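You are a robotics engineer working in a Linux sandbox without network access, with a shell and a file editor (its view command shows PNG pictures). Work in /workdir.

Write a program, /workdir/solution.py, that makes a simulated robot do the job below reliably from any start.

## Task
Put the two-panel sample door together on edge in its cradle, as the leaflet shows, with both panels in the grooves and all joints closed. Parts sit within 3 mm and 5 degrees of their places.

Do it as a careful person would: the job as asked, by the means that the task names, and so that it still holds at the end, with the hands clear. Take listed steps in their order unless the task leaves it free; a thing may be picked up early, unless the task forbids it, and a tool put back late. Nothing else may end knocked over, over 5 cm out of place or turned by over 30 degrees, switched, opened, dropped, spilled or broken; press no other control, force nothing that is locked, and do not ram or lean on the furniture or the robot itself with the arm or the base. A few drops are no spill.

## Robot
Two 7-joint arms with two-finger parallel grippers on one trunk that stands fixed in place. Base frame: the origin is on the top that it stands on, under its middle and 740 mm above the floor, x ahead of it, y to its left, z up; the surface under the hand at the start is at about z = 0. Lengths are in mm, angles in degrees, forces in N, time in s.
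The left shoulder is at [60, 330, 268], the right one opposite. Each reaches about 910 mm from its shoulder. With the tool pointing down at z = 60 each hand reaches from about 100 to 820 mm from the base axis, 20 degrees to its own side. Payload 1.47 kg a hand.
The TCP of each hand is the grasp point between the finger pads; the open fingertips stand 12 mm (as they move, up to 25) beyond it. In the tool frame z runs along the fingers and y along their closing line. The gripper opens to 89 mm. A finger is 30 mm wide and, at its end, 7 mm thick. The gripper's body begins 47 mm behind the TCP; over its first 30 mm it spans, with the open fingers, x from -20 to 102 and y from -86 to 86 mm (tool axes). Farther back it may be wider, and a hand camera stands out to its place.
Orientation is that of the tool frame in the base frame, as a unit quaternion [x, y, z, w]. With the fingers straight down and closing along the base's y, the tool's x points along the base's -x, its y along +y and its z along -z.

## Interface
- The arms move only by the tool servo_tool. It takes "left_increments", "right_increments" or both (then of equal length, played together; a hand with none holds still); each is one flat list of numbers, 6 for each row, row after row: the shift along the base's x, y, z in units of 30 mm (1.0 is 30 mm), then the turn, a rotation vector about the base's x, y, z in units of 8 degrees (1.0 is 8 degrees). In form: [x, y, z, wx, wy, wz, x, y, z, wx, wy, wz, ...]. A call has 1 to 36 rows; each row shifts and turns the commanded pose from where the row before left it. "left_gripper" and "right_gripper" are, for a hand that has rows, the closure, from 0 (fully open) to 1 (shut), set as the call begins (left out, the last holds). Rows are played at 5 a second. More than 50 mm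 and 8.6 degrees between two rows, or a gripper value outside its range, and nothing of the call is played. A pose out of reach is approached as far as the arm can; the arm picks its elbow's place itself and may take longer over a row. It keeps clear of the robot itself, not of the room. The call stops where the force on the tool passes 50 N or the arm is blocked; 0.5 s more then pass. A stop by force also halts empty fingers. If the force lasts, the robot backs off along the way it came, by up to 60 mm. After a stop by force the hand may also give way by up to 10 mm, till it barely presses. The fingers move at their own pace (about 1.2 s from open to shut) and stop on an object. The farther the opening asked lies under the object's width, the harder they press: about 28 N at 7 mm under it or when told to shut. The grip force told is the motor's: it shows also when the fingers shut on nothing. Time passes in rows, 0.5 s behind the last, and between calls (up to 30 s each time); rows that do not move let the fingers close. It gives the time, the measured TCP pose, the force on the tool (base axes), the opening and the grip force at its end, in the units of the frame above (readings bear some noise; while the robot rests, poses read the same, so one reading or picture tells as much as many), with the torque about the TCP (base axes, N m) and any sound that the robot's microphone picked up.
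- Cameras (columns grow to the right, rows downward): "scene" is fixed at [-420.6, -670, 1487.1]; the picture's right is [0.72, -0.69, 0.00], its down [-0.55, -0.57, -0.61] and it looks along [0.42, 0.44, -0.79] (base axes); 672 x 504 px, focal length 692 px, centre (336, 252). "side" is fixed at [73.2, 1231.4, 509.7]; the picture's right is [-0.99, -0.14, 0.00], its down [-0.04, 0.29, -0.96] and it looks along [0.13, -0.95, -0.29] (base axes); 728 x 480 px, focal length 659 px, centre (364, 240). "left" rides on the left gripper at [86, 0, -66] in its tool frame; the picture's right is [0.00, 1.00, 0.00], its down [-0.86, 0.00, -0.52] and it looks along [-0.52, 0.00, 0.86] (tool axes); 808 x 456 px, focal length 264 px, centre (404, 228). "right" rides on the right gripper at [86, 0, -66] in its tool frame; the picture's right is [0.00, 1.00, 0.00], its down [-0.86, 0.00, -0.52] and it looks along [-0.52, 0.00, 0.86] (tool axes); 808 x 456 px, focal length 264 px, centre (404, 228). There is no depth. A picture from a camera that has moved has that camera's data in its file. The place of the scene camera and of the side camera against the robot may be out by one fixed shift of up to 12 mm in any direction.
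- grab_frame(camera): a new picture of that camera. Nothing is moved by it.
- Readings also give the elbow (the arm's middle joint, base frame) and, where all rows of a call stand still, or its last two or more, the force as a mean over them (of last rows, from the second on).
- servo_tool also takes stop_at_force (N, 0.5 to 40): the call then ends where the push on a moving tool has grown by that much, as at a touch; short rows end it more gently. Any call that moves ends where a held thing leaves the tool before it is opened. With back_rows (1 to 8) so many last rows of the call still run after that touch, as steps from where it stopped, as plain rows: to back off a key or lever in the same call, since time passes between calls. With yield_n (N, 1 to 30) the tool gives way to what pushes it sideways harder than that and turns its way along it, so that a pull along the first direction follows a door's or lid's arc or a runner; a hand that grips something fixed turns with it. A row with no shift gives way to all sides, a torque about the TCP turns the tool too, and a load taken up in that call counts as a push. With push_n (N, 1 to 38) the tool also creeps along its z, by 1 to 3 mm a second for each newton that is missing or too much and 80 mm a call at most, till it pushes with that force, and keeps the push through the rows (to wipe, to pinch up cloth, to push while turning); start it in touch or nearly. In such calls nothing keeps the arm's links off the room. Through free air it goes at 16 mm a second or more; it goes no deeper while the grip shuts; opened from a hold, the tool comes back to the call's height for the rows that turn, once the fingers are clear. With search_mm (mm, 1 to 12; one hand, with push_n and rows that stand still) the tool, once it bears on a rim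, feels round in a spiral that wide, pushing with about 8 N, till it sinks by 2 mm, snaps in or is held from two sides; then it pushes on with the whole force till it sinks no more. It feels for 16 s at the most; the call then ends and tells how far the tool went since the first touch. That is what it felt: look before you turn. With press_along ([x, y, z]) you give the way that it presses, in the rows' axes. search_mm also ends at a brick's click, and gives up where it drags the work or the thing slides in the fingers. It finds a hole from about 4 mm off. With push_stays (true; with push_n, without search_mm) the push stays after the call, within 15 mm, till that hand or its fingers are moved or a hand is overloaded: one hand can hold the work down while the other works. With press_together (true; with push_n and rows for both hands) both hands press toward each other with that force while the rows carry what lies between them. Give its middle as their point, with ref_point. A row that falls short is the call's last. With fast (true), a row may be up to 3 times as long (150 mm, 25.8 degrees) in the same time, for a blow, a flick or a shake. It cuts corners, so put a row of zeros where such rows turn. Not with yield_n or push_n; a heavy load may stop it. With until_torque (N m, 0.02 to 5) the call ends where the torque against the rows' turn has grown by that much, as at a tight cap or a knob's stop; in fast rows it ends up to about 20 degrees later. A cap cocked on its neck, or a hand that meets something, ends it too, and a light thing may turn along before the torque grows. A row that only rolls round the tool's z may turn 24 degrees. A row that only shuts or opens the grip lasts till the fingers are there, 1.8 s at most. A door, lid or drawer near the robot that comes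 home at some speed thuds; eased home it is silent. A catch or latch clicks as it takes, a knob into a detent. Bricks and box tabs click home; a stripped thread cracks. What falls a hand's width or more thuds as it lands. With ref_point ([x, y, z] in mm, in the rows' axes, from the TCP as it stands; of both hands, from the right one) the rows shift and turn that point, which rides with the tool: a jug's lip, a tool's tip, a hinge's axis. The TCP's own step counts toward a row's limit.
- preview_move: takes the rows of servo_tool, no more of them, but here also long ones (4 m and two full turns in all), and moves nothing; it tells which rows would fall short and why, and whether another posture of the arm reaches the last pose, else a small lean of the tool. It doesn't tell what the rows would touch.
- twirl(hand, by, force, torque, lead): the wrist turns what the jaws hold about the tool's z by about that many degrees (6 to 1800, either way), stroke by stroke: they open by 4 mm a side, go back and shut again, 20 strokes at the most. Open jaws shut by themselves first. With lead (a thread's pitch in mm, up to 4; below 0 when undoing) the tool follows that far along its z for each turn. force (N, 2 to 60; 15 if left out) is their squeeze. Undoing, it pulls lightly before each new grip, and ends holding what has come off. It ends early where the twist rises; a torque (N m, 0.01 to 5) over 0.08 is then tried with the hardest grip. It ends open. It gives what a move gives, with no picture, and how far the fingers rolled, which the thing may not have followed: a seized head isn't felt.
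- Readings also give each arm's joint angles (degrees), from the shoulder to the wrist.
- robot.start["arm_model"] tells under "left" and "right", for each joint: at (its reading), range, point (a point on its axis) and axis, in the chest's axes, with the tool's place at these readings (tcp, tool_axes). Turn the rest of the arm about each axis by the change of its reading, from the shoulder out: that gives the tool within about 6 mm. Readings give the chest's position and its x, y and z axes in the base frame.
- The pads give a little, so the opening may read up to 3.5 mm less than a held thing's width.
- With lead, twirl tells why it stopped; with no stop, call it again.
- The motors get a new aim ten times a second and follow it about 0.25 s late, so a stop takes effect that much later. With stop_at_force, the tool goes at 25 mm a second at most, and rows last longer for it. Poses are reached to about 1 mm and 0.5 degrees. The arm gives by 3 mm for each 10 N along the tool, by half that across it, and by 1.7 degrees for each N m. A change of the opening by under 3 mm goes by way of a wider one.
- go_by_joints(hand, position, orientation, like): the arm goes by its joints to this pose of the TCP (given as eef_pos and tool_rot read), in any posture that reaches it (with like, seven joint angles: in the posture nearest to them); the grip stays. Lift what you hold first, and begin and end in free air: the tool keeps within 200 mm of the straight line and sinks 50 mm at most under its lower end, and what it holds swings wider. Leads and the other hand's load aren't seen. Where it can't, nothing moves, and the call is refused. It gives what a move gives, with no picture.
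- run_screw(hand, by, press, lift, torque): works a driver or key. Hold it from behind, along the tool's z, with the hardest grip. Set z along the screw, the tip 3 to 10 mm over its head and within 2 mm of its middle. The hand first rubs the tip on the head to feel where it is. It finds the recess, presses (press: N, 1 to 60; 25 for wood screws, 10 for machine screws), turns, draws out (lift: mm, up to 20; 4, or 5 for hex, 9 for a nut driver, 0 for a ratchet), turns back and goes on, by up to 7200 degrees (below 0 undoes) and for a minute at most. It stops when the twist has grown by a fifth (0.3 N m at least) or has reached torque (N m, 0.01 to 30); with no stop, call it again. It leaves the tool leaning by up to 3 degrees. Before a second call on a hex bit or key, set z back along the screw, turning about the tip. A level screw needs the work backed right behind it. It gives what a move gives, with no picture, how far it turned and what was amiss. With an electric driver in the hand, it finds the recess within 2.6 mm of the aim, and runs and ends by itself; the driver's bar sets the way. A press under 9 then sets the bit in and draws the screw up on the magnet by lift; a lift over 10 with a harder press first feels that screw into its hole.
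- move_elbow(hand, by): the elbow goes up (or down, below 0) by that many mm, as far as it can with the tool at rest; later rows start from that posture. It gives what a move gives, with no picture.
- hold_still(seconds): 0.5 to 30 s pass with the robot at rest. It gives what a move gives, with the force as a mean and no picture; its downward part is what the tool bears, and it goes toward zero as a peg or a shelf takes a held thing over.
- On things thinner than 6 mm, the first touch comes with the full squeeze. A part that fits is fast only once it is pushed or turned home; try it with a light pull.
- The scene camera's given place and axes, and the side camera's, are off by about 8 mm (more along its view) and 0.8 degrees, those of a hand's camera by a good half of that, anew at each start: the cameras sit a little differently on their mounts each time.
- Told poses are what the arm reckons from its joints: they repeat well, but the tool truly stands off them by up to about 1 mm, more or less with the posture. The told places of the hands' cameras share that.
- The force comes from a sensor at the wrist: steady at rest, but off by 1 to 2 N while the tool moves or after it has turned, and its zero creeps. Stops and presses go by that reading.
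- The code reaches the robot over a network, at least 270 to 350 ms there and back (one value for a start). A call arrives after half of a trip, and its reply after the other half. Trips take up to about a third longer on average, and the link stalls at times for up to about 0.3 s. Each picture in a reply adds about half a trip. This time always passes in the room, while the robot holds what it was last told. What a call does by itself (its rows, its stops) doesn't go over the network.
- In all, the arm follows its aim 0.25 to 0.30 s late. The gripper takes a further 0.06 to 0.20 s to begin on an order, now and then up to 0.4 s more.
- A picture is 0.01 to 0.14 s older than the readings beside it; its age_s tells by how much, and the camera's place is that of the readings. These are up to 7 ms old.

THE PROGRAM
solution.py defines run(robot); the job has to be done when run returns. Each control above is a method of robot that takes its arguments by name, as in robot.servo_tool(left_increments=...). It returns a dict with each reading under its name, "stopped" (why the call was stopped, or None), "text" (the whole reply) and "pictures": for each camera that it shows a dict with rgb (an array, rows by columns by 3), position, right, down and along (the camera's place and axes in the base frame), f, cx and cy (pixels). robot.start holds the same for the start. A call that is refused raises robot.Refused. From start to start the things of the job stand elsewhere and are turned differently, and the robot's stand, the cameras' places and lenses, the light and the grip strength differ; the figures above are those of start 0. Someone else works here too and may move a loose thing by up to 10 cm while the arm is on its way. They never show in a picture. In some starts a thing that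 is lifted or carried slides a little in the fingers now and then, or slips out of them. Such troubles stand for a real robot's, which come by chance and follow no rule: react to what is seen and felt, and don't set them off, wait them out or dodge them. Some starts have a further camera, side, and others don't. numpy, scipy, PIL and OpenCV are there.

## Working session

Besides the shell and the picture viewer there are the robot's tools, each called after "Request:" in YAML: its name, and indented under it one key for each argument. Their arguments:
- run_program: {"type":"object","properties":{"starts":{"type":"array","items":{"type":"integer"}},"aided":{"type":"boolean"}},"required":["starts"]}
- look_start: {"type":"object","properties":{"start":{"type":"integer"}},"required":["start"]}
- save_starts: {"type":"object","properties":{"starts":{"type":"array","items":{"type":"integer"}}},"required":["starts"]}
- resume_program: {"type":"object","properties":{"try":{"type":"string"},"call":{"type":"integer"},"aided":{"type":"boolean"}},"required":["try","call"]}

Start 0 reads:
t: 0.0
left_eef_pos: [431.6, 459.7, 261.7]
left_tool_rot: [-0.001, 1.0, 0.0, 0.001]
left_wrist_force: [0.0, 0.0, 0.0]
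left_torque: [0.0, 0.0, 0.0]
left_opening: 88.8
left_grip_force: 0.0
left_joint angles: [-65.1, -21.4, 40.3, 127.3, 14.6, 69.9, 148.2]
left_elbow: [62.1, 253.1, 555.0]
right_eef_pos: [433.9, -330.3, 261.8]
right_tool_rot: [0.001, 1.0, 0.0, 0.001]
right_wrist_force: [0.0, 0.0, 0.0]
right_torque: [0.0, 0.0, 0.0]
right_opening: 88.8
right_grip_force: 0.0
right_joint angles: [-55.8, -30.6, 46.6, 130.1, 22.8, 73.3, 159.7]
right_elbow: [25.0, -211.0, 537.9]
chest position: [-0.2, 0.1, 268.2]
chest axes: [[1.0, 0.0, 0.0], [0.0, 1.0, 0.0], [0.0, 0.0, 1.0]]
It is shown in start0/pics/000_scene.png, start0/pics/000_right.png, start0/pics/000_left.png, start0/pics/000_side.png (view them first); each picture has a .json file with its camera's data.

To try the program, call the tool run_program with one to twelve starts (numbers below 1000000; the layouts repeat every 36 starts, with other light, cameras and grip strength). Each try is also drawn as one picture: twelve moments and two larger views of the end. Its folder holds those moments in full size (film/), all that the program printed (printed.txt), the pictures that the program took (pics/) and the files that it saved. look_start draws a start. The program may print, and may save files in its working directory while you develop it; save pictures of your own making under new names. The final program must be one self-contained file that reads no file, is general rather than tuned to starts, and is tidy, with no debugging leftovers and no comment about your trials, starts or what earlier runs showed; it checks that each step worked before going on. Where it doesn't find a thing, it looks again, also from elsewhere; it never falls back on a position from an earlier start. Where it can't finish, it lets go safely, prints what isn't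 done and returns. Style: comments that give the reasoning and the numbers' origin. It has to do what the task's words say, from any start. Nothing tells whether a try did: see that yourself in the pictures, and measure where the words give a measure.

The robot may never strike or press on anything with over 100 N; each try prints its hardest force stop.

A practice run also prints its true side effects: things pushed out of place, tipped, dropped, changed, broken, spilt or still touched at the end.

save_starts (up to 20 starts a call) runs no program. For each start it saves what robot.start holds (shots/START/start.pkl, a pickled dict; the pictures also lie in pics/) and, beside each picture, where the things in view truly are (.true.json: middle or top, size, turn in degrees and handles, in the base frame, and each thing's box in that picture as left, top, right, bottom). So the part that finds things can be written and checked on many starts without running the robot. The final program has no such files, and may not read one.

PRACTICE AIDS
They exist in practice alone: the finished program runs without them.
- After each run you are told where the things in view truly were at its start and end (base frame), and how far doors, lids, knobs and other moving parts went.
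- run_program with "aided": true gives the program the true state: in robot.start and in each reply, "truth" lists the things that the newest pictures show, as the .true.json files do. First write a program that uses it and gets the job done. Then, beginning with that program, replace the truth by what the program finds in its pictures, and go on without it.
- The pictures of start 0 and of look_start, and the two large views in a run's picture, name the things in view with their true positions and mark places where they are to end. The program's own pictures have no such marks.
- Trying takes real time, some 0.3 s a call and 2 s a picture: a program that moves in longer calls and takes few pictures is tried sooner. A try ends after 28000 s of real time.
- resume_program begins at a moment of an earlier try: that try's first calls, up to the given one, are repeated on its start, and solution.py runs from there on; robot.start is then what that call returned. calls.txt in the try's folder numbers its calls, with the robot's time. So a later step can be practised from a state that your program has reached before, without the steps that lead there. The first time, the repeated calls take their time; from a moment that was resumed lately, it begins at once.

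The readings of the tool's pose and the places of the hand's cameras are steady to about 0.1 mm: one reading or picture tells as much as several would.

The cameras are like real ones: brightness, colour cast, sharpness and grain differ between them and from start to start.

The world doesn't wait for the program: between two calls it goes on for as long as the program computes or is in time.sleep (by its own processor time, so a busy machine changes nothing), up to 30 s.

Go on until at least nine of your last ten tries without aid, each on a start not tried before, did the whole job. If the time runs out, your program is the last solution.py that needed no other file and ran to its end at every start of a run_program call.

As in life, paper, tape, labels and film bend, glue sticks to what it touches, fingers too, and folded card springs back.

```bash
cd /workdir; ls -laR . | head -50; cat start0/pics/*.json; nproc; free -g; python3 --version; python3 -c "import cv2, scipy, numpy; print(cv2.__version__, scipy.__version__, numpy.__version__)"
```

```text
.:
total 16
drwxr-xr-x  4 agent agent 4096 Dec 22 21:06 .
drwxr-xr-x 22 root  root  4096 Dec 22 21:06 ..
drwxr-xr-x  2 agent agent 4096 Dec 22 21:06 pics
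drwxr-xr-x  3 agent agent 4096 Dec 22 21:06 start0

./pics:
total 8
drwxr-xr-x 2 agent agent 4096 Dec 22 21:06 .
drwxr-xr-x 4 agent agent 4096 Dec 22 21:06 ..

./start0:
total 12
drwxr-xr-x 3 agent agent 4096 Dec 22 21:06 .
drwxr-xr-x 4 agent agent 4096 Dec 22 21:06 ..
drwxr-xr-x 2 agent agent 4096 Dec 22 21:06 pics

./start0/pics:
total 1916
drwxr-xr-x 2 agent agent   4096 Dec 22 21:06 .
drwxr-xr-x 3 agent agent   4096 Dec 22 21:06 ..
-rw-r--r-- 1 agent agent    191 Jan  1  1970 000_left.json
-rw-r--r-- 1 agent agent 523442 Jan  1  1970 000_left.png
-rw-r--r-- 1 agent agent    194 Jan  1  1970 000_right.json
-rw-r--r-- 1 agent agent 527258 Jan  1  1970 000_right.png
-rw-r--r-- 1 agent agent    197 Jan  1  1970 000_scene.json
-rw-r--r-- 1 agent agent 430442 Jan  1  1970 000_scene.png
-rw-r--r-- 1 agent agent    195 Jan  1  1970 000_side.json
-rw-r--r-- 1 agent agent 449756 Jan  1  1970 000_side.png
{"position": [345.1, 459.7, 328.2], "right": [-0.0021, 1.0, -0.0002], "down": [0.855, 0.0019, 0.5187], "along": [0.5187, 0.0009, -0.855], "f": 264.0, "cx": 404.0, "cy": 228.0, "age_s": 0.049}{"position": [347.4, -330.5, 327.7], "right": [0.0001, 1.0, -0.0005], "down": [0.8551, 0.0002, 0.5185], "along": [0.5185, -0.0005, -0.8551], "f": 264.0, "cx": 404.0, "cy": 228.0, "age_s": 0.053}{"position": [-420.6, -670.0, 1487.1], "right": [0.7211, -0.6928, 0.0], "down": [-0.5486, -0.5709, -0.6108], "along": [0.4232, 0.4405, -0.7918], "f": 692.4, "cx": 336.0, "cy": 252.0, "age_s": 0.03}{"position": [73.2, 1231.4, 509.7], "right": [-0.9903, -0.1387, 0.0], "down": [-0.0409, 0.292, -0.9555], "along": [0.1325, -0.9463, -0.2949], "f": 659.4, "cx": 364.0, "cy": 240.0, "age_s": 0.029}2
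               total        used        free      shared  buff/cache   available
Mem:               3           0           3           0           0           3
Swap:              0           0           0
Python 3.13.15
4.12.0 1.16.1 2.3.5
```

View /workdir/start0/pics/000_scene.png

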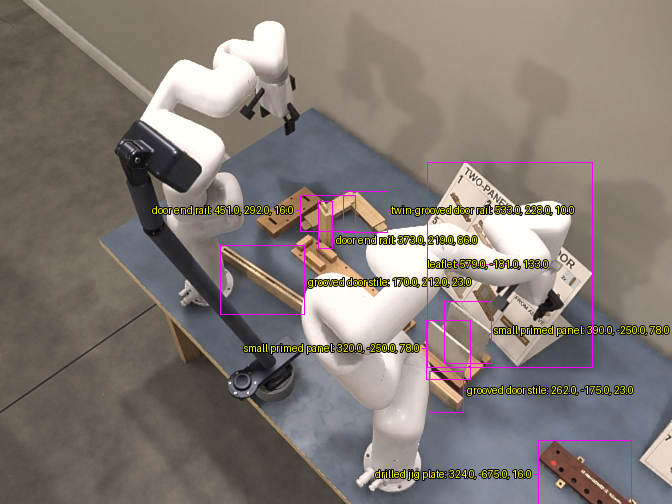

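View /workdir/start0/pics/000_right.png

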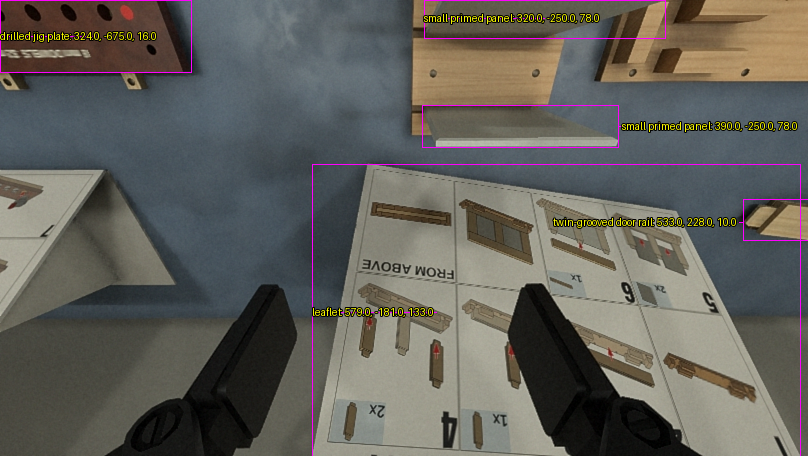

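View /workdir/start0/pics/000_left.png

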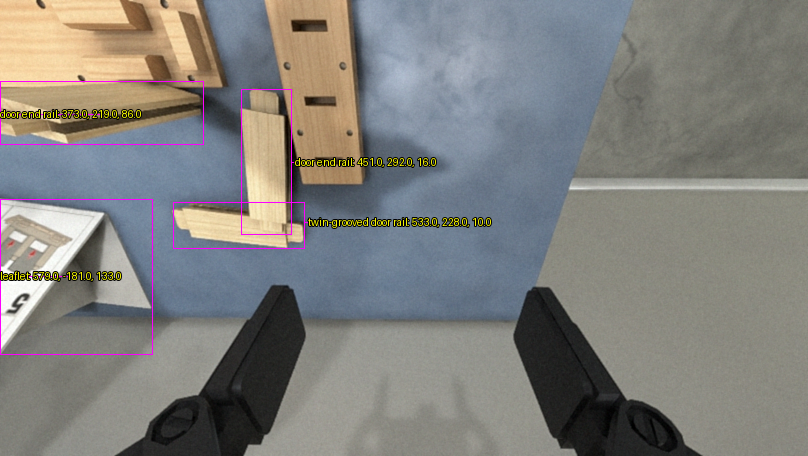

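View /workdir/start0/pics/000_side.png

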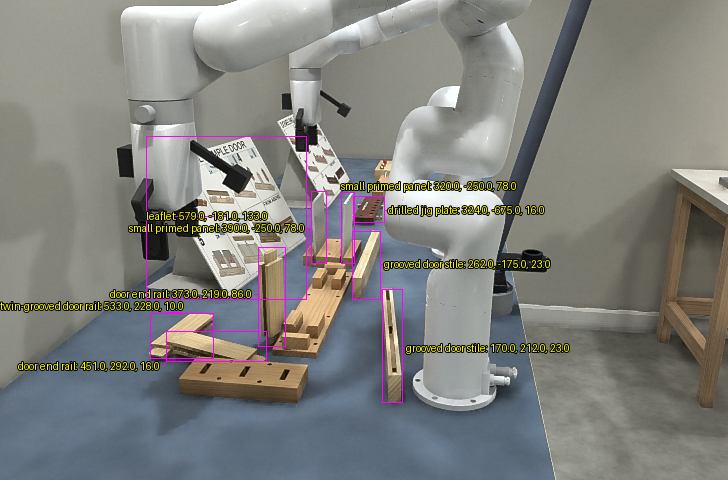

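Request:
save_starts:
  starts: [0,1,2,3,4,5,6,7,8,9,10,11,12,13,14,15,16,17]

```text
shots/0: start.pkl, pics/000_scene.true.json, pics/000_right.true.json, pics/000_left.true.json, pics/000_side.true.json
shots/1: start.pkl, pics/000_scene.true.json, pics/000_right.true.json, pics/000_left.true.json, pics/000_side.true.json
shots/2: start.pkl, pics/000_scene.true.json, pics/000_right.true.json, pics/000_left.true.json, pics/000_side.true.json
shots/3: start.pkl, pics/000_scene.true.json, pics/000_right.true.json, pics/000_left.true.json, pics/000_side.true.json
shots/4: start.pkl, pics/000_scene.true.json, pics/000_right.true.json, pics/000_left.true.json, pics/000_side.true.json
shots/5: start.pkl, pics/000_scene.true.json, pics/000_right.true.json, pics/000_left.true.json, pics/000_side.true.json
shots/6: start.pkl, pics/000_scene.true.json, pics/000_right.true.json, pics/000_left.true.json, pics/000_side.true.json
shots/7: start.pkl, pics/000_scene.true.json, pics/000_right.true.json, pics/000_left.true.json, pics/000_side.true.json
shots/8: start.pkl, pics/000_scene.true.json, pics/000_right.true.json, pics/000_left.true.json, pics/000_side.true.json
shots/9: start.pkl, pics/000_scene.true.json, pics/000_right.true.json, pics/000_left.true.json, pics/000_side.true.json
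shots/10: start.pkl, pics/000_scene.true.json, pics/000_right.true.json, pics/000_left.true.json, pics/000_side.true.json
shots/11: start.pkl, pics/000_scene.true.json, pics/000_right.true.json, pics/000_left.true.json, pics/000_side.true.json
shots/12: start.pkl, pics/000_scene.true.json, pics/000_right.true.json, pics/000_left.true.json, pics/000_side.true.json
shots/13: start.pkl, pics/000_scene.true.json, pics/000_right.true.json, pics/000_left.true.json, pics/000_side.true.json
shots/14: start.pkl, pics/000_scene.true.json, pics/000_right.true.json, pics/000_left.true.json, pics/000_side.true.json
shots/15: start.pkl, pics/000_scene.true.json, pics/000_right.true.json, pics/000_left.true.json, pics/000_side.true.json
shots/16: start.pkl, pics/000_scene.true.json, pics/000_right.true.json, pics/000_left.true.json, pics/000_side.true.json
shots/17: start.pkl, pics/000_scene.true.json, pics/000_right.true.json, pics/000_left.true.json, pics/000_side.true.json
```

Request:
save_starts:
  starts: [18,19,20,21,22,23,24,25,26,27,28,29,30,31,32,33,34,35]

```text
shots/18: start.pkl, pics/000_scene.true.json, pics/000_right.true.json, pics/000_left.true.json, pics/000_side.true.json
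shots/19: start.pkl, pics/000_scene.true.json, pics/000_right.true.json, pics/000_left.true.json, pics/000_side.true.json
shots/20: start.pkl, pics/000_scene.true.json, pics/000_right.true.json, pics/000_left.true.json, pics/000_side.true.json
shots/21: start.pkl, pics/000_scene.true.json, pics/000_right.true.json, pics/000_left.true.json, pics/000_side.true.json
shots/22: start.pkl, pics/000_scene.true.json, pics/000_right.true.json, pics/000_left.true.json, pics/000_side.true.json
shots/23: start.pkl, pics/000_scene.true.json, pics/000_right.true.json, pics/000_left.true.json, pics/000_side.true.json
shots/24: start.pkl, pics/000_scene.true.json, pics/000_right.true.json, pics/000_left.true.json, pics/000_side.true.json
shots/25: start.pkl, pics/000_scene.true.json, pics/000_right.true.json, pics/000_left.true.json, pics/000_side.true.json
shots/26: start.pkl, pics/000_scene.true.json, pics/000_right.true.json, pics/000_left.true.json, pics/000_side.true.json
shots/27: start.pkl, pics/000_scene.true.json, pics/000_right.true.json, pics/000_left.true.json, pics/000_side.true.json
shots/28: start.pkl, pics/000_scene.true.json, pics/000_right.true.json, pics/000_left.true.json, pics/000_side.true.json
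shots/29: start.pkl, pics/000_scene.true.json, pics/000_right.true.json, pics/000_left.true.json, pics/000_side.true.json
shots/30: start.pkl, pics/000_scene.true.json, pics/000_right.true.json, pics/000_left.true.json, pics/000_side.true.json
shots/31: start.pkl, pics/000_scene.true.json, pics/000_right.true.json, pics/000_left.true.json, pics/000_side.true.json
shots/32: start.pkl, pics/000_scene.true.json, pics/000_right.true.json, pics/000_left.true.json, pics/000_side.true.json
shots/33: start.pkl, pics/000_scene.true.json, pics/000_right.true.json, pics/000_left.true.json, pics/000_side.true.json
shots/34: start.pkl, pics/000_scene.true.json, pics/000_right.true.json, pics/000_left.true.json, pics/000_side.true.json
shots/35: start.pkl, pics/000_scene.true.json, pics/000_right.true.json, pics/000_left.true.json, pics/000_side.true.json
```

```bash
cd /workdir; ls shots/0 shots/0/pics; for f in shots/0/pics/*.true.json; do echo $f; cat $f; echo; done; python3 -c "
import pickle
d=pickle.load(open('shots/0/start.pkl','rb'))
for k,v in d.items():
    if k!='pictures': print(k, v)
print({k:{a:(b.shape if hasattr(b,'shape') else b) for a,b in v.items()} for k,v in d['pictures'].items()})
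"
```

```text
shots/0:
pics
start.pkl

shots/0/pics:
000_left.json
000_left.png
000_left.true.json
000_right.json
000_right.png
000_right.true.json
000_scene.json
000_scene.png
000_scene.true.json
000_side.json
000_side.png
000_side.true.json
shots/0/pics/000_left.true.json
{"time_s": 0.0, "things": [{"name": "grooved door stile", "centre": [170.0, 212.0, 23.0], "size": [340.0, 19.0, 45.0], "yaw": -82.0, "tilt": 0, "foot_top_z": [0.0, 45.0]}, {"name": "grooved door stile", "centre": [262.0, -175.0, 23.0], "size": [340.0, 19.0, 45.0], "yaw": -89.0, "tilt": 180, "foot_top_z": [0.0, 45.0]}, {"name": "door end rail", "centre": [451.0, 292.0, 16.0], "size": [45.0, 19.0, 172.0], "yaw": 80.0, "tilt": 84, "foot_top_z": [-2.0, 34.0], "box": [241, 89, 291, 234]}, {"name": "twin-grooved door rail", "centre": [533.0, 228.0, 10.0], "size": [45.0, 19.0, 172.0], "yaw": 172.0, "tilt": 90, "foot_top_z": [0.0, 19.0], "box": [173, 202, 304, 248]}, {"name": "door end rail", "centre": [373.0, 219.0, 86.0], "size": [45.0, 19.0, 172.0], "yaw": 73.0, "tilt": 0, "foot_top_z": [0.0, 172.0], "box": [0, 81, 203, 144]}, {"name": "small primed panel", "centre": [320.0, -250.0, 78.0], "size": [116.0, 6.0, 144.0], "yaw": -90.0, "tilt": 2, "foot_top_z": [6.0, 151.0]}, {"name": "small primed panel", "centre": [390.0, -250.0, 78.0], "size": [116.0, 6.0, 144.0], "yaw": -90.0, "tilt": 2, "foot_top_z": [6.0, 151.0]}, {"name": "leaflet", "centre": [579.0, -181.0, 133.0], "size": [420.0, 193.0, 265.0], "yaw": -99.0, "tilt": 0, "foot_top_z": [0.0, 265.0], "box": [0, 199, 152, 354]}, {"name": "drilled jig plate", "centre": [324.0, -675.0, 16.0], "size": [260.0, 58.0, 12.0], "yaw": -90.0, "tilt": 0, "foot_top_z": [10.0, 22.0]}]}
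shots/0/pics/000_right.true.json
{"time_s": 0.0, "things": [{"name": "grooved door stile", "centre": [170.0, 212.0, 23.0], "size": [340.0, 19.0, 45.0], "yaw": -82.0, "tilt": 0, "foot_top_z": [0.0, 45.0]}, {"name": "grooved door stile", "centre": [262.0, -175.0, 23.0], "size": [340.0, 19.0, 45.0], "yaw": -89.0, "tilt": 180, "foot_top_z": [0.0, 45.0]}, {"name": "door end rail", "centre": [451.0, 292.0, 16.0], "size": [45.0, 19.0, 172.0], "yaw": 80.0, "tilt": 84, "foot_top_z": [-2.0, 34.0]}, {"name": "twin-grooved door rail", "centre": [533.0, 228.0, 10.0], "size": [45.0, 19.0, 172.0], "yaw": 172.0, "tilt": 90, "foot_top_z": [0.0, 19.0], "box": [743, 199, 808, 240]}, {"name": "door end rail", "centre": [373.0, 219.0, 86.0], "size": [45.0, 19.0, 172.0], "yaw": 73.0, "tilt": 0, "foot_top_z": [0.0, 172.0]}, {"name": "small primed panel", "centre": [320.0, -250.0, 78.0], "size": [116.0, 6.0, 144.0], "yaw": -90.0, "tilt": 2, "foot_top_z": [6.0, 151.0], "box": [424, 0, 665, 38]}, {"name": "small primed panel", "centre": [390.0, -250.0, 78.0], "size": [116.0, 6.0, 144.0], "yaw": -90.0, "tilt": 2, "foot_top_z": [6.0, 151.0], "box": [422, 105, 618, 147]}, {"name": "leaflet", "centre": [579.0, -181.0, 133.0], "size": [420.0, 193.0, 265.0], "yaw": -99.0, "tilt": 0, "foot_top_z": [0.0, 265.0], "box": [312, 164, 800, 456]}, {"name": "drilled jig plate", "centre": [324.0, -675.0, 16.0], "size": [260.0, 58.0, 12.0], "yaw": -90.0, "tilt": 0, "foot_top_z": [10.0, 22.0], "box": [0, 0, 191, 72]}]}
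shots/0/pics/000_scene.true.json
{"time_s": 0.0, "things": [{"name": "grooved door stile", "centre": [170.0, 212.0, 23.0], "size": [340.0, 19.0, 45.0], "yaw": -82.0, "tilt": 0, "foot_top_z": [0.0, 45.0], "box": [220, 245, 304, 314]}, {"name": "grooved door stile", "centre": [262.0, -175.0, 23.0], "size": [340.0, 19.0, 45.0], "yaw": -89.0, "tilt": 180, "foot_top_z": [0.0, 45.0], "box": [429, 371, 463, 412]}, {"name": "door end rail", "centre": [451.0, 292.0, 16.0], "size": [45.0, 19.0, 172.0], "yaw": 80.0, "tilt": 84, "foot_top_z": [-2.0, 34.0], "box": [300, 195, 355, 231]}, {"name": "twin-grooved door rail", "centre": [533.0, 228.0, 10.0], "size": [45.0, 19.0, 172.0], "yaw": 172.0, "tilt": 90, "foot_top_z": [0.0, 19.0], "box": [343, 191, 387, 232]}, {"name": "door end rail", "centre": [373.0, 219.0, 86.0], "size": [45.0, 19.0, 172.0], "yaw": 73.0, "tilt": 0, "foot_top_z": [0.0, 172.0], "box": [318, 201, 332, 248]}, {"name": "small primed panel", "centre": [320.0, -250.0, 78.0], "size": [116.0, 6.0, 144.0], "yaw": -90.0, "tilt": 2, "foot_top_z": [6.0, 151.0], "box": [426, 320, 470, 379]}, {"name": "small primed panel", "centre": [390.0, -250.0, 78.0], "size": [116.0, 6.0, 144.0], "yaw": -90.0, "tilt": 2, "foot_top_z": [6.0, 151.0], "box": [444, 301, 491, 363]}, {"name": "leaflet", "centre": [579.0, -181.0, 133.0], "size": [420.0, 193.0, 265.0], "yaw": -99.0, "tilt": 0, "foot_top_z": [0.0, 265.0], "box": [427, 162, 592, 367]}, {"name": "drilled jig plate", "centre": [324.0, -675.0, 16.0], "size": [260.0, 58.0, 12.0], "yaw": -90.0, "tilt": 0, "foot_top_z": [10.0, 22.0], "box": [538, 440, 631, 504]}]}
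shots/0/pics/000_side.true.json
{"time_s": 0.0, "things": [{"name": "grooved door stile", "centre": [170.0, 212.0, 23.0], "size": [340.0, 19.0, 45.0], "yaw": -82.0, "tilt": 0, "foot_top_z": [0.0, 45.0], "box": [382, 289, 402, 402]}, {"name": "grooved door stile", "centre": [262.0, -175.0, 23.0], "size": [340.0, 19.0, 45.0], "yaw": -89.0, "tilt": 180, "foot_top_z": [0.0, 45.0], "box": [352, 231, 380, 299]}, {"name": "door end rail", "centre": [451.0, 292.0, 16.0], "size": [45.0, 19.0, 172.0], "yaw": 80.0, "tilt": 84, "foot_top_z": [-2.0, 34.0], "box": [166, 331, 266, 361]}, {"name": "twin-grooved door rail", "centre": [533.0, 228.0, 10.0], "size": [45.0, 19.0, 172.0], "yaw": 172.0, "tilt": 90, "foot_top_z": [0.0, 19.0], "box": [150, 313, 213, 358]}, {"name": "door end rail", "centre": [373.0, 219.0, 86.0], "size": [45.0, 19.0, 172.0], "yaw": 73.0, "tilt": 0, "foot_top_z": [0.0, 172.0], "box": [258, 247, 285, 346]}, {"name": "small primed panel", "centre": [320.0, -250.0, 78.0], "size": [116.0, 6.0, 144.0], "yaw": -90.0, "tilt": 2, "foot_top_z": [6.0, 151.0], "box": [341, 192, 354, 263]}, {"name": "small primed panel", "centre": [390.0, -250.0, 78.0], "size": [116.0, 6.0, 144.0], "yaw": -90.0, "tilt": 2, "foot_top_z": [6.0, 151.0], "box": [311, 191, 326, 263]}, {"name": "leaflet", "centre": [579.0, -181.0, 133.0], "size": [420.0, 193.0, 265.0], "yaw": -99.0, "tilt": 0, "foot_top_z": [0.0, 265.0], "box": [146, 136, 306, 299]}, {"name": "drilled jig plate", "centre": [324.0, -675.0, 16.0], "size": [260.0, 58.0, 12.0], "yaw": -90.0, "tilt": 0, "foot_top_z": [10.0, 22.0], "box": [353, 196, 384, 222]}]}
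stopped None
text t: 0.0
left_eef_pos: [431.6, 459.7, 261.7]
left_tool_rot: [-0.001, 1.0, 0.0, 0.001]
left_wrist_force: [0.0, 0.0, 0.0]
left_torque: [0.0, 0.0, 0.0]
left_opening: 88.8
left_grip_force: 0.0
left_joint angles: [-65.1, -21.4, 40.3, 127.3, 14.6, 69.9, 148.2]
left_elbow: [62.1, 253.1, 555.0]
right_eef_pos: [433.9, -330.3, 261.8]
right_tool_rot: [0.001, 1.0, 0.0, 0.001]
right_wrist_force: [0.0, 0.0, 0.0]
right_torque: [0.0, 0.0, 0.0]
right_opening: 88.8
right_grip_force: 0.0
right_joint angles: [-55.8, -30.6, 46.6, 130.1, 22.8, 73.3, 159.7]
right_elbow: [25.0, -211.0, 537.9]
chest position: [-0.2, 0.1, 268.2]
chest axes: [[1.0, 0.0, 0.0], [0.0, 1.0, 0.0], [0.0, 0.0, 1.0]]
t 0.0
left_eef_pos [431.6, 459.7, 261.7]
left_tool_rot [-0.001, 1.0, 0.0, 0.001]
left_wrist_force [0.0, 0.0, 0.0]
left_torque [0.0, 0.0, 0.0]
left_opening 88.8
left_grip_force 0.0
left_joint angles [-65.1, -21.4, 40.3, 127.3, 14.6, 69.9, 148.2]
left_elbow [62.1, 253.1, 555.0]
right_eef_pos [433.9, -330.3, 261.8]
right_tool_rot [0.001, 1.0, 0.0, 0.001]
right_wrist_force [0.0, 0.0, 0.0]
right_torque [0.0, 0.0, 0.0]
right_opening 88.8
right_grip_force 0.0
right_joint angles [-55.8, -30.6, 46.6, 130.1, 22.8, 73.3, 159.7]
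right_elbow [25.0, -211.0, 537.9]
chest position [-0.2, 0.1, 268.2]
chest axes [[1.0, 0.0, 0.0], [0.0, 1.0, 0.0], [0.0, 0.0, 1.0]]
arm_model {'left': {'at': [-65.13, -21.37, 40.34, 127.29, 14.59, 69.89, 148.16], 'range': [[-175.0, 175.0], [-116.0, 118.0], [-175.0, 175.0], [-3.0, 181.0], [-175.0, 175.0], [-95.0, 178.0], [-175.0, 175.0]], 'point': [[60.0, 330.0, 0.0], [60.0, 330.0, 0.0], [15.1, 233.1, 272.9], [61.6, 252.6, 287.5], [366.9, 419.6, 240.4], [366.9, 419.6, 240.4], [431.5, 459.8, 143.5]], 'axis': [[0.0, 0.0, -1.0], [-0.9073, 0.4205, 0.0], [0.1533, 0.3307, -0.9312], [-0.4381, 0.8674, 0.2359], [-0.7976, -0.4961, 0.3431], [-0.5284, 0.849, -0.0007], [-0.001, 0.0002, 1.0]], 'slides': [False, False, False, False, False, False, False], 'tcp': [431.7, 459.7, -6.3], 'tool_axes': [[-1.0, -0.001, -0.001], [-0.001, 1.0, -0.0002], [0.001, -0.0002, -1.0]]}, 'right': {'at': [-55.81, -30.65, 46.64, 130.13, 22.76, 73.27, 159.73], 'range': [[-175.0, 175.0], [-116.0, 118.0], [-175.0, 175.0], [-3.0, 181.0], [-175.0, 175.0], [-95.0, 178.0], [-175.0, 175.0]], 'point': [[60.0, -330.0, 0.0], [60.0, -330.0, 0.0], [-23.9, -206.5, 252.1], [25.1, -210.7, 270.5], [362.4, -303.7, 240.7], [362.4, -303.7, 240.7], [433.7, -330.2, 143.8]], 'axis': [[0.0, 0.0, 1.0], [0.8272, 0.5619, 0.0], [-0.2864, 0.4217, 0.8603], [0.2165, 0.9032, -0.3706], [0.8982, -0.333, -0.2869], [0.3476, 0.9376, 0.0], [0.001, -0.0003, -1.0]], 'slides': [False, False, False, False, False, False, False], 'tcp': [433.9, -330.2, -6.0], 'tool_axes': [[-1.0, 0.0013, -0.001], [0.0013, 1.0, -0.0003], [0.001, -0.0003, -1.0]]}}
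{'scene': {'position': (3,), 'right': (3,), 'down': (3,), 'along': (3,), 'f': 692.4, 'cx': 336.0, 'cy': 252.0, 'age_s': 0.03, 'rgb': (504, 672, 3)}, 'right': {'position': (3,), 'right': (3,), 'down': (3,), 'along': (3,), 'f': 264.0, 'cx': 404.0, 'cy': 228.0, 'age_s': 0.053, 'rgb': (456, 808, 3)}, 'left': {'position': (3,), 'right': (3,), 'down': (3,), 'along': (3,), 'f': 264.0, 'cx': 404.0, 'cy': 228.0, 'age_s': 0.049, 'rgb': (456, 808, 3)}, 'side': {'position': (3,), 'right': (3,), 'down': (3,), 'along': (3,), 'f': 659.4, 'cx': 364.0, 'cy': 240.0, 'age_s': 0.029, 'rgb': (480, 728, 3)}}
```

```bash
cd /workdir; python3 -c "
import json,pickle
for s in range(36):
    t=json.load(open(f'shots/{s}/pics/000_scene.true.json'))
    d=pickle.load(open(f'shots/{s}/start.pkl','rb'))
    print('---',s, d['left_eef_pos'], d['right_eef_pos'], list(d['pictures']), d['pictures']['scene']['position'], d['pictures']['left']['f'],d['pictures']['right']['f'], d['chest position'])
    for th in t['things']:
        print('   ',th['name'][:22].ljust(22), th['centre'], th['size'], th['yaw'], th['tilt'])
" | head -230
```

```text
--- 0 [431.6, 459.7, 261.7] [433.9, -330.3, 261.8] ['scene', 'right', 'left', 'side'] [-420.6 -670.  1487.1] 264.0 264.0 [-0.2, 0.1, 268.2]
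    grooved door stile     [170.0, 212.0, 23.0] [340.0, 19.0, 45.0] -82.0 0
    grooved door stile     [262.0, -175.0, 23.0] [340.0, 19.0, 45.0] -89.0 180
    door end rail          [451.0, 292.0, 16.0] [45.0, 19.0, 172.0] 80.0 84
    twin-grooved door rail [533.0, 228.0, 10.0] [45.0, 19.0, 172.0] 172.0 90
    door end rail          [373.0, 219.0, 86.0] [45.0, 19.0, 172.0] 73.0 0
    small primed panel     [320.0, -250.0, 78.0] [116.0, 6.0, 144.0] -90.0 2
    small primed panel     [390.0, -250.0, 78.0] [116.0, 6.0, 144.0] -90.0 2
    leaflet                [579.0, -181.0, 133.0] [420.0, 193.0, 265.0] -99.0 0
    drilled jig plate      [324.0, -675.0, 16.0] [260.0, 58.0, 12.0] -90.0 0
--- 1 [366.7, 281.8, 350.7] [462.9, 6.8, 280.7] ['scene', 'right', 'left', 'side'] [ -98.5 1224.1 1466.7] 264.0 264.0 [-0.0, 0.0, 268.0]
    grooved door stile     [202.0, 429.0, 23.0] [340.0, 19.0, 45.0] 101.0 0
    grooved door stile     [167.0, -55.0, 23.0] [340.0, 19.0, 45.0] -92.0 180
    door end rail          [473.0, 235.0, 10.0] [45.0, 19.0, 172.0] 52.0 90
    twin-grooved door rail [166.0, 197.0, 10.0] [45.0, 19.0, 172.0] 87.0 90
    door end rail          [514.0, 119.0, 10.0] [45.0, 19.0, 172.0] -135.0 90
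    small primed panel     [320.0, -250.0, 78.0] [116.0, 6.0, 144.0] -90.0 2
    small primed panel     [390.0, -250.0, 78.0] [116.0, 6.0, 144.0] -90.0 2
    leaflet                [562.0, -274.0, 133.0] [420.0, 193.0, 265.0] -84.0 0
--- 2 [349.1, 177.0, 337.5] [549.8, -330.7, 216.1] ['scene', 'right', 'left', 'side'] [  52.3 -489.1  886.3] 264.0 264.0 [-0.1, -0.2, 268.1]
    grooved door stile     [170.0, 239.0, 23.0] [340.0, 19.0, 45.0] 99.0 0
    grooved door stile     [210.0, -167.0, 23.0] [340.0, 19.0, 45.0] -101.0 180
    door end rail          [485.0, 39.0, 21.0] [45.0, 19.0, 172.0] 115.0 90
    twin-grooved door rail [521.0, 119.0, 10.0] [45.0, 19.0, 172.0] -45.0 90
    door end rail          [240.0, 178.0, 23.0] [45.0, 19.0, 172.0] -16.0 90
    small primed panel     [328.0, -301.0, 78.0] [116.0, 6.0, 144.0] -90.0 5
    small primed panel     [390.0, -300.0, 78.0] [116.0, 6.0, 144.0] -90.0 2
    leaflet                [574.0, -203.0, 133.0] [420.0, 193.0, 265.0] -94.0 0
--- 3 [385.6, 255.2, 327.0] [385.6, -69.5, 281.8] ['scene', 'right', 'left', 'side'] [ 225.5 -738.1  680.4] 264.0 264.0 [0.0, -0.0, 268.1]
    grooved door stile     [474.0, 148.0, 23.0] [340.0, 19.0, 45.0] -118.0 0
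    grooved door stile     [195.0, -136.0, 23.0] [340.0, 19.0, 45.0] -98.0 180
    door end rail          [161.0, 120.0, 10.0] [45.0, 19.0, 172.0] -82.0 90
    twin-grooved door rail [400.0, 505.0, 10.0] [45.0, 19.0, 172.0] -40.0 90
    door end rail          [210.0, 305.0, 10.0] [45.0, 19.0, 172.0] 168.0 90
    small primed panel     [320.0, -300.0, 78.0] [116.0, 6.0, 144.0] -90.0 2
    small primed panel     [390.0, -300.0, 78.0] [116.0, 6.0, 144.0] -90.0 2
    leaflet                [556.0, -238.0, 133.0] [420.0, 193.0, 265.0] -93.0 0
--- 4 [462.6, 3.2, 355.7] [434.3, -441.4, 355.4] ['scene', 'right', 'left', 'side'] [ -647.1 -1204.8  1119.7] 264.0 264.0 [-0.1, 0.1, 267.9]
    grooved door stile     [252.0, 142.0, 23.0] [340.0, 19.0, 45.0] -94.0 0
    grooved door stile     [230.0, -316.0, 23.0] [340.0, 19.0, 45.0] -94.0 180
    door end rail          [101.0, -129.0, 10.0] [45.0, 19.0, 172.0] 166.0 90
    twin-grooved door rail [554.0, 29.0, 10.0] [45.0, 19.0, 172.0] 126.0 90
    door end rail          [432.0, -105.0, 12.0] [45.0, 19.0, 172.0] 67.0 92
    small primed panel     [321.0, -400.0, 78.0] [116.0, 6.0, 144.0] -90.0 2
    small primed panel     [390.0, -400.0, 78.0] [116.0, 6.0, 144.0] -90.0 2
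    leaflet                [619.0, -372.0, 133.0] [420.0, 193.0, 265.0] -91.0 0
--- 5 [410.1, 214.4, 299.0] [428.5, -175.1, 258.2] ['scene', 'right', 'left', 'side'] [ 335.1 -874.2  739.4] 264.0 264.0 [-0.0, -0.0, 267.9]
    grooved door stile     [361.0, 195.0, 23.0] [340.0, 19.0, 45.0] -8.0 0
    grooved door stile     [213.0, -148.0, 23.0] [340.0, 19.0, 45.0] -81.0 180
    door end rail          [114.0, 166.0, 10.0] [45.0, 19.0, 172.0] 117.0 90
    twin-grooved door rail [609.0, 238.0, 10.0] [45.0, 19.0, 172.0] 26.0 90
    door end rail          [427.0, 32.0, 10.0] [45.0, 19.0, 172.0] 7.0 90
    small primed panel     [321.0, -350.0, 78.0] [116.0, 6.0, 144.0] -90.0 2
    small primed panel     [390.0, -350.0, 78.0] [116.0, 6.0, 144.0] -90.0 2
    leaflet                [559.0, -359.0, 133.0] [420.0, 193.0, 265.0] -90.0 0
--- 6 [373.4, 119.1, 310.7] [412.1, -209.5, 322.2] ['scene', 'right', 'left', 'side'] [-146.8  314.1  939.3] 264.0 264.0 [0.1, -0.1, 268.0]
    grooved door stile     [171.0, 63.0, 23.0] [340.0, 19.0, 45.0] -118.0 0
    grooved door stile     [191.0, -294.0, 23.0] [340.0, 19.0, 45.0] -103.0 180
    door end rail          [348.0, 122.0, 33.0] [45.0, 19.0, 172.0] -151.0 81
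    twin-grooved door rail [483.0, -95.0, 10.0] [45.0, 19.0, 172.0] 52.0 90
    door end rail          [553.0, 202.0, 10.0] [45.0, 19.0, 172.0] -10.0 90
    small primed panel     [321.0, -450.0, 78.0] [116.0, 6.0, 144.0] -90.0 2
    small primed panel     [390.0, -450.0, 78.0] [116.0, 6.0, 144.0] -90.0 2
    leaflet                [525.0, -450.0, 133.0] [420.0, 193.0, 265.0] -90.0 0
--- 7 [322.2, 222.5, 361.9] [376.6, -109.1, 307.6] ['scene', 'right', 'left', 'side'] [ 307.1 -626.6  671.9] 264.0 264.0 [-0.1, -0.0, 268.0]
    grooved door stile     [259.0, 239.0, 23.0] [340.0, 19.0, 45.0] -89.0 0
    grooved door stile     [181.0, -131.0, 23.0] [340.0, 19.0, 45.0] -68.0 180
    door end rail          [264.0, 183.0, 55.0] [45.0, 19.0, 172.0] -91.0 90
    twin-grooved door rail [509.0, 223.0, 10.0] [45.0, 19.0, 172.0] -99.0 90
    door end rail          [415.0, 48.0, 10.0] [45.0, 19.0, 172.0] -163.0 90
    small primed panel     [320.0, -250.0, 78.0] [116.0, 6.0, 144.0] -90.0 2
    small primed panel     [390.0, -250.0, 78.0] [116.0, 6.0, 144.0] -90.0 2
    leaflet                [576.0, -116.0, 133.0] [420.0, 193.0, 265.0] -90.0 0
--- 8 [370.9, 276.4, 341.5] [463.2, 0.7, 290.6] ['scene', 'right', 'left', 'side'] [-727.8 1128.9 1062.4] 264.0 264.0 [0.0, 0.0, 267.9]
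    grooved door stile     [207.0, 244.0, 23.0] [340.0, 19.0, 45.0] -90.0 0
    grooved door stile     [176.0, -195.0, 23.0] [340.0, 19.0, 45.0] -77.0 180
    door end rail          [403.0, 413.0, 10.0] [45.0, 19.0, 172.0] 48.0 90
    twin-grooved door rail [86.0, 171.0, 10.0] [45.0, 19.0, 172.0] -135.0 90
    door end rail          [397.0, 146.0, 10.0] [45.0, 19.0, 172.0] 12.0 90
    small primed panel     [270.0, -300.0, 78.0] [116.0, 6.0, 144.0] -90.0 2
    small primed panel     [340.0, -300.0, 78.0] [116.0, 6.0, 144.0] -90.0 2
    leaflet                [503.0, -245.0, 133.0] [420.0, 193.0, 265.0] -84.0 0
--- 9 [420.0, 503.1, 284.3] [462.6, 5.6, 342.4] ['scene', 'right', 'left', 'side'] [-707.6 -852.  1259.4] 264.0 264.0 [-0.1, -0.1, 267.9]
    grooved door stile     [241.0, 298.0, 23.0] [340.0, 19.0, 45.0] -86.0 0
    grooved door stile     [210.0, -88.0, 23.0] [340.0, 19.0, 45.0] -70.0 180
    door end rail          [349.0, 555.0, 10.0] [45.0, 19.0, 172.0] -11.0 90
    twin-grooved door rail [47.0, 167.0, 10.0] [45.0, 19.0, 172.0] -17.0 90
    door end rail          [92.0, 81.0, 10.0] [45.0, 19.0, 172.0] -179.0 90
    small primed panel     [320.0, -250.0, 78.0] [116.0, 6.0, 144.0] -90.0 2
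    small primed panel     [390.0, -250.0, 78.0] [116.0, 6.0, 144.0] -90.0 2
    leaflet                [560.0, -117.0, 133.0] [420.0, 193.0, 265.0] -95.0 0
--- 10 [67.4, 730.7, 255.5] [384.5, 74.0, 335.3] ['scene', 'right', 'left', 'side'] [ 192.  1221.7  675.4] 264.0 264.0 [-0.0, 0.1, 267.9]
    grooved door stile     [259.0, 621.0, 23.0] [340.0, 19.0, 45.0] -90.0 0
    grooved door stile     [201.0, 161.0, 23.0] [340.0, 19.0, 45.0] -107.0 180
    door end rail          [422.0, 661.0, 36.0] [45.0, 19.0, 172.0] -17.0 90
    twin-grooved door rail [193.0, 494.0, 10.0] [45.0, 19.0, 172.0] -2.0 90
    door end rail          [60.0, 508.0, 10.0] [45.0, 19.0, 172.0] -53.0 90
    small primed panel     [320.0, 50.0, 78.0] [116.0, 6.0, 144.0] -90.0 2
    small primed panel     [390.0, 50.0, 78.0] [116.0, 6.0, 144.0] -90.0 2
    leaflet                [557.0, 30.0, 133.0] [420.0, 193.0, 265.0] -83.0 0
--- 11 [369.2, 130.9, 343.0] [421.4, -189.7, 278.6] ['scene', 'right', 'left', 'side'] [ 142.2 1014.2  963.1] 264.0 264.0 [-0.0, -0.0, 268.0]
    grooved door stile     [160.0, 66.0, 23.0] [340.0, 19.0, 45.0] -75.0 0
    grooved door stile     [255.0, -209.0, 23.0] [340.0, 19.0, 45.0] -87.0 180
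    door end rail          [572.0, 214.0, 10.0] [45.0, 19.0, 172.0] -24.0 90
    twin-grooved door rail [479.0, 386.0, 10.0] [45.0, 19.0, 172.0] 128.0 90
    door end rail          [537.0, -4.0, 10.0] [45.0, 19.0, 172.0] 81.0 90
    small primed panel     [321.0, -350.0, 78.0] [116.0, 6.0, 144.0] -90.0 2
    small primed panel     [390.0, -350.0, 78.0] [116.0, 6.0, 144.0] -90.0 2
    leaflet                [542.0, -336.0, 133.0] [420.0, 193.0, 265.0] -99.0 0
--- 12 [185.8, 710.6, 275.6] [462.8, 2.7, 282.4] ['scene', 'right', 'left', 'side'] [ 190.5 1248.5  660.9] 264.0 264.0 [-0.1, -0.1, 268.1]
    grooved door stile     [112.0, 717.0, 23.0] [340.0, 19.0, 45.0] -133.0 0
    grooved door stile     [230.0, 231.0, 23.0] [340.0, 19.0, 45.0] -75.0 180
    door end rail          [575.0, 695.0, 10.0] [45.0, 19.0, 172.0] -55.0 90
    twin-grooved door rail [179.0, 495.0, 10.0] [45.0, 19.0, 172.0] -47.0 90
    door end rail          [461.0, 612.0, 10.0] [45.0, 19.0, 172.0] -116.0 90
    small primed panel     [320.0, 150.0, 78.0] [116.0, 6.0, 144.0] -90.0 2
    small primed panel     [389.0, 150.0, 78.0] [116.0, 6.0, 144.0] -90.0 2
    leaflet                [526.0, 338.0, 133.0] [420.0, 193.0, 265.0] -90.0 0
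    drilled jig plate      [324.0, -275.0, 16.0] [260.0, 58.0, 12.0] -90.0 0
--- 13 [492.2, 441.5, 315.5] [386.2, -63.4, 348.9] ['scene', 'right', 'left', 'side'] [ 336.7 -679.7  685.6] 264.0 264.0 [0.2, -0.0, 268.2]
    grooved door stile     [243.0, 311.0, 23.0] [340.0, 19.0, 45.0] -96.0 0
    grooved door stile     [191.0, -104.0, 23.0] [340.0, 19.0, 45.0] -90.0 180
    door end rail          [107.0, 133.0, 10.0] [45.0, 19.0, 172.0] 18.0 90
    twin-grooved door rail [431.0, 193.0, 10.0] [45.0, 19.0, 172.0] -159.0 90
    door end rail          [568.0, 282.0, 10.0] [45.0, 19.0, 172.0] -22.0 90
    small primed panel     [321.0, -250.0, 78.0] [116.0, 6.0, 144.0] -90.0 2
    small primed panel     [390.0, -250.0, 78.0] [116.0, 6.0, 144.0] -90.0 2
    leaflet                [556.0, -221.0, 133.0] [420.0, 193.0, 265.0] -103.0 0
--- 14 [423.6, 188.1, 255.1] [397.4, -237.7, 322.1] ['scene', 'right', 'left', 'side'] [-185.   242.5  947.6] 264.0 264.0 [0.0, 0.1, 267.8]
    grooved door stile     [194.0, 59.0, 23.0] [340.0, 19.0, 45.0] 99.0 0
    grooved door stile     [182.0, -341.0, 23.0] [340.0, 19.0, 45.0] -77.0 180
    door end rail          [335.0, 282.0, 10.0] [45.0, 19.0, 172.0] 86.0 90
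    twin-grooved door rail [552.0, 93.0, 10.0] [45.0, 19.0, 172.0] 169.0 90
    door end rail          [266.0, 11.0, 16.0] [45.0, 19.0, 172.0] -5.0 90
    small primed panel     [321.0, -450.0, 78.0] [116.0, 6.0, 144.0] -90.0 2
    small primed panel     [390.0, -450.0, 78.0] [116.0, 6.0, 144.0] -90.0 2
    leaflet                [574.0, -477.0, 133.0] [420.0, 193.0, 265.0] -84.0 0
--- 15 [67.7, 730.2, 362.1] [388.6, 47.6, 319.5] ['scene', 'right', 'left', 'side'] [-369.1 -491.   838.8] 264.0 264.0 [-0.2, -0.0, 268.1]
    grooved door stile     [243.0, 764.0, 23.0] [340.0, 19.0, 45.0] -179.0 0
    grooved door stile     [221.0, 219.0, 23.0] [340.0, 19.0, 45.0] -89.0 180
    door end rail          [483.0, 510.0, 10.0] [45.0, 19.0, 172.0] -106.0 90
    twin-grooved door rail [70.0, 538.0, 10.0] [45.0, 19.0, 172.0] -171.0 90
    door end rail          [524.0, 699.0, 10.0] [45.0, 19.0, 172.0] -17.0 90
    small primed panel     [320.0, 50.0, 78.0] [116.0, 6.0, 144.0] -90.0 2
    small primed panel     [390.0, 50.0, 78.0] [116.0, 6.0, 144.0] -90.0 2
    leaflet                [546.0, 132.0, 133.0] [420.0, 193.0, 265.0] -98.0 0
--- 16 [371.4, 123.7, 341.0] [412.5, -210.9, 314.1] ['scene', 'right', 'left', 'side'] [209.2 661.1 785.8] 264.0 264.0 [0.0, 0.0, 268.0]
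    grooved door stile     [564.0, 314.0, 23.0] [340.0, 19.0, 45.0] 141.0 0
    grooved door stile     [164.0, -203.0, 23.0] [340.0, 19.0, 45.0] -79.0 180
    door end rail          [493.0, 103.0, 10.0] [45.0, 19.0, 172.0] 68.0 90
    twin-grooved door rail [180.0, 104.0, 10.0] [45.0, 19.0, 172.0] -151.0 90
    door end rail          [485.0, -25.0, 10.0] [45.0, 19.0, 172.0] -9.0 90
    small primed panel     [321.0, -350.0, 78.0] [116.0, 6.0, 144.0] -90.0 2
    small primed panel     [390.0, -350.0, 78.0] [116.0, 6.0, 144.0] -90.0 2
    leaflet                [577.0, -381.0, 133.0] [420.0, 193.0, 265.0] -79.0 0
--- 17 [356.3, 162.9, 358.4] [398.1, -236.5, 327.1] ['scene', 'right', 'left', 'side'] [-215.2  878.2 1507.7] 264.0 264.0 [-0.1, 0.0, 268.0]
    grooved door stile     [121.0, 36.0, 23.0] [340.0, 19.0, 45.0] -94.0 0
    grooved door stile     [197.0, -205.0, 23.0] [340.0, 19.0, 45.0] -88.0 180
    door end rail          [361.0, -18.0, 10.0] [45.0, 19.0, 172.0] -2.0 90
    twin-grooved door rail [532.0, 219.0, 23.0] [45.0, 19.0, 172.0] -114.0 90
    door end rail          [509.0, 284.0, 10.0] [45.0, 19.0, 172.0] 91.0 90
    small primed panel     [271.0, -350.0, 78.0] [116.0, 6.0, 144.0] -90.0 2
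    small primed panel     [340.0, -350.0, 78.0] [116.0, 6.0, 144.0] -90.0 2
    leaflet                [503.0, -353.0, 133.0] [420.0, 193.0, 265.0] -102.0 0
--- 18 [427.1, 177.6, 286.4] [433.2, -162.6, 268.7] ['scene', 'right', 'left', 'side'] [ 325.7 -706.1  796.9] 264.0 264.0 [0.1, 0.1, 268.0]
    grooved door stile     [209.0, 227.0, 23.0] [340.0, 19.0, 45.0] -70.0 0
    grooved door stile     [208.0, -203.0, 23.0] [340.0, 19.0, 45.0] -98.0 180
    door end rail          [144.0, 87.0, 10.0] [45.0, 19.0, 172.0] 6.0 90
    twin-grooved door rail [411.0, 120.0, 10.0] [45.0, 19.0, 172.0] 22.0 90
    door end rail          [571.0, 68.0, 10.0] [45.0, 19.0, 172.0] -106.0 90
    small primed panel     [321.0, -300.0, 78.0] [116.0, 6.0, 144.0] -90.0 2
    small primed panel     [390.0, -300.0, 78.0] [116.0, 6.0, 144.0] -90.0 2
    leaflet                [581.0, -288.0, 133.0] [420.0, 193.0, 265.0] -88.0 0
--- 19 [412.4, 309.7, 282.9] [378.5, -100.8, 292.2] ['scene', 'right', 'left', 'side'] [  20.1 -696.   618.9] 264.0 264.0 [-0.0, 0.1, 267.8]
    grooved door stile     [203.0, 325.0, 23.0] [340.0, 19.0, 45.0] -109.0 0
    grooved door stile     [219.0, -80.0, 23.0] [340.0, 19.0, 45.0] -90.0 180
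    door end rail          [429.0, 224.0, 10.0] [45.0, 19.0, 172.0] -12.0 90
    twin-grooved door rail [537.0, 238.0, 10.0] [45.0, 19.0, 172.0] -113.0 90
    door end rail          [417.0, 43.0, 10.0] [45.0, 19.0, 172.0] -30.0 90
    small primed panel     [321.0, -250.0, 78.0] [116.0, 6.0, 144.0] -90.0 2
    small primed panel     [390.0, -250.0, 78.0] [116.0, 6.0, 144.0] -90.0 2
    leaflet                [606.0, -200.0, 133.0] [420.0, 193.0, 265.0] -91.0 0
--- 20 [425.8, 469.4, 300.2] [462.7, 6.5, 291.3] ['scene', 'right', 'left', 'side'] [ 34.3 820.7 870.4] 264.0 264.0 [0.0, -0.2, 268.1]
    grooved door stile     [190.0, 542.0, 23.0] [340.0, 19.0, 45.0] -132.0 0
    grooved door stile     [151.0, 132.0, 23.0] [340.0, 19.0, 45.0] -97.0 180
    door end rail          [472.0, 328.0, 10.0] [45.0, 19.0, 172.0] -85.0 90
    twin-grooved door rail [229.0, 277.0, 10.0] [45.0, 19.0, 172.0] -4.0 90
    door end rail          [536.0, 554.0, 10.0] [45.0, 19.0, 172.0] -7.0 90
    small primed panel     [320.0, -50.0, 78.0] [116.0, 6.0, 144.0] -90.0 2
    small primed panel     [390.0, -50.0, 78.0] [116.0, 6.0, 144.0] -90.0 2
    leaflet                [588.0, 49.0, 133.0] [420.0, 193.0, 265.0] -99.0 0
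--- 21 [334.7, 376.0, 345.5] [389.1, 39.0, 341.6] ['scene', 'right', 'left', 'side'] [ -88.1 1004.7  751.8] 264.0 264.0 [-0.0, -0.1, 267.9]
    grooved door stile     [154.0, 583.0, 23.0] [340.0, 19.0, 45.0] -76.0 0
    grooved door stile     [195.0, 164.0, 23.0] [340.0, 19.0, 45.0] -110.0 180
    door end rail          [325.0, 421.0, 51.0] [45.0, 19.0, 172.0] -90.0 105
    twin-grooved door rail [482.0, 400.0, 10.0] [45.0, 19.0, 172.0] -15.0 90
    door end rail          [386.0, 562.0, 36.0] [45.0, 19.0, 172.0] 165.0 90
    small primed panel     [320.0, -50.0, 78.0] [116.0, 6.0, 144.0] -90.0 2
    small primed panel     [390.0, -50.0, 78.0] [116.0, 6.0, 144.0] -90.0 2
    leaflet                [560.0, -17.0, 133.0] [420.0, 193.0, 265.0] -100.0 0
--- 22 [389.6, 249.5, 291.4] [360.8, -152.7, 332.0] ['scene', 'right', 'left', 'side'] [  79.5 -853.3  650.1] 264.0 264.0 [0.0, -0.0, 268.0]
    grooved door stile     [177.0, 100.0, 23.0] [340.0, 19.0, 45.0] -99.0 0
    grooved door stile     [248.0, -148.0, 23.0] [340.0, 19.0, 45.0] -89.0 180
    door end rail          [350.0, 173.0, 32.0] [45.0, 19.0, 172.0] 46.0 83
    twin-grooved door rail [345.0, 403.0, 10.0] [45.0, 19.0, 172.0] -58.0 90
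    door end rail          [421.0, 165.0, 10.0] [45.0, 19.0, 172.0] -134.0 90
    small primed panel     [321.0, -350.0, 78.0] [116.0, 6.0, 144.0] -90.0 2
    small primed panel     [390.0, -350.0, 78.0] [116.0, 6.0, 144.0] -90.0 2
    leaflet                [528.0, -329.0, 133.0] [420.0, 193.0, 265.0] -87.0 0
--- 23 [450.3, 107.4, 268.2] [384.5, -257.5, 324.7] ['scene', 'right', 'left', 'side'] [ 435.8 -806.3  788.7] 264.0 264.0 [-0.1, -0.1, 267.9]
    grooved door stile     [104.0, 4.0, 23.0] [340.0, 19.0, 45.0] -99.0 0
    grooved door stile     [186.0, -146.0, 23.0] [340.0, 19.0, 45.0] -91.0 180
    door end rail          [408.0, 23.0, 10.0] [45.0, 19.0, 172.0] -16.0 90
    twin-grooved door rail [604.0, 223.0, 10.0] [45.0, 19.0, 172.0] -93.0 90
    door end rail          [498.0, 175.0, 10.0] [45.0, 19.0, 172.0] 83.0 90
    small primed panel     [321.0, -350.0, 78.0] [116.0, 6.0, 144.0] -90.0 2
    small primed panel     [390.0, -350.0, 78.0] [116.0, 6.0, 144.0] -90.0 2
    leaflet                [601.0, -233.0, 133.0] [420.0, 193.0, 265.0] -92.0 0
--- 24 [389.5, 508.9, 303.8] [388.8, 44.9, 324.8] ['scene', 'right', 'left', 'side'] [-152.7  735.7  853.1] 264.0 264.0 [-0.3, 0.2, 268.2]
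    grooved door stile     [162.0, 543.0, 23.0] [340.0, 19.0, 45.0] -141.0 0
    grooved door stile     [194.0, 170.0, 23.0] [340.0, 19.0, 45.0] -99.0 180
    door end rail          [433.0, 273.0, 10.0] [45.0, 19.0, 172.0] -13.0 90
    twin-grooved door rail [599.0, 399.0, 10.0] [45.0, 19.0, 172.0] 159.0 90
    door end rail          [450.0, 447.0, 10.0] [45.0, 19.0, 172.0] 54.0 90
    small primed panel     [320.0, -50.0, 78.0] [116.0, 6.0, 144.0] -90.0 2
    small primed panel     [390.0, -50.0, 78.0] [116.0, 6.0, 144.0] -90.0 2
    leaflet                [616.0, -8.0, 133.0] [420.0, 193.0, 265.0] -90.0 0
--- 25 [186.4, 710.3, 346.4] [462.0, 23.3, 347.5] ['scene', 'right', 'left', 'side'] [  99.7 1492.4  885.7] 264.0 264.0 [-0.1, -0.1, 268.1]
    grooved door stile     [143.0, 623.0, 23.0] [340.0, 19.0, 45.0] -123.0 0
    grooved door stile     [198.0, 244.0, 23.0] [340.0, 19.0, 45.0] -97.0 180Exception ignored on flushing sys.stdout:
BrokenPipeError: [Errno 32] Broken pipe
```

```bash
cd /workdir; mkdir -p v; python3 -c "
from PIL import Image
for g in range(3):
    W=Image.new('RGB',(672*3,504*2))
    for i in range(6):
        W.paste(Image.open(f'shots/{g*6+i}/pics/000_scene.png'),(672*(i%3),504*(i//3)))
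    W.save(f'v/sc{g}.png')
"
```

```text
(no output)
```

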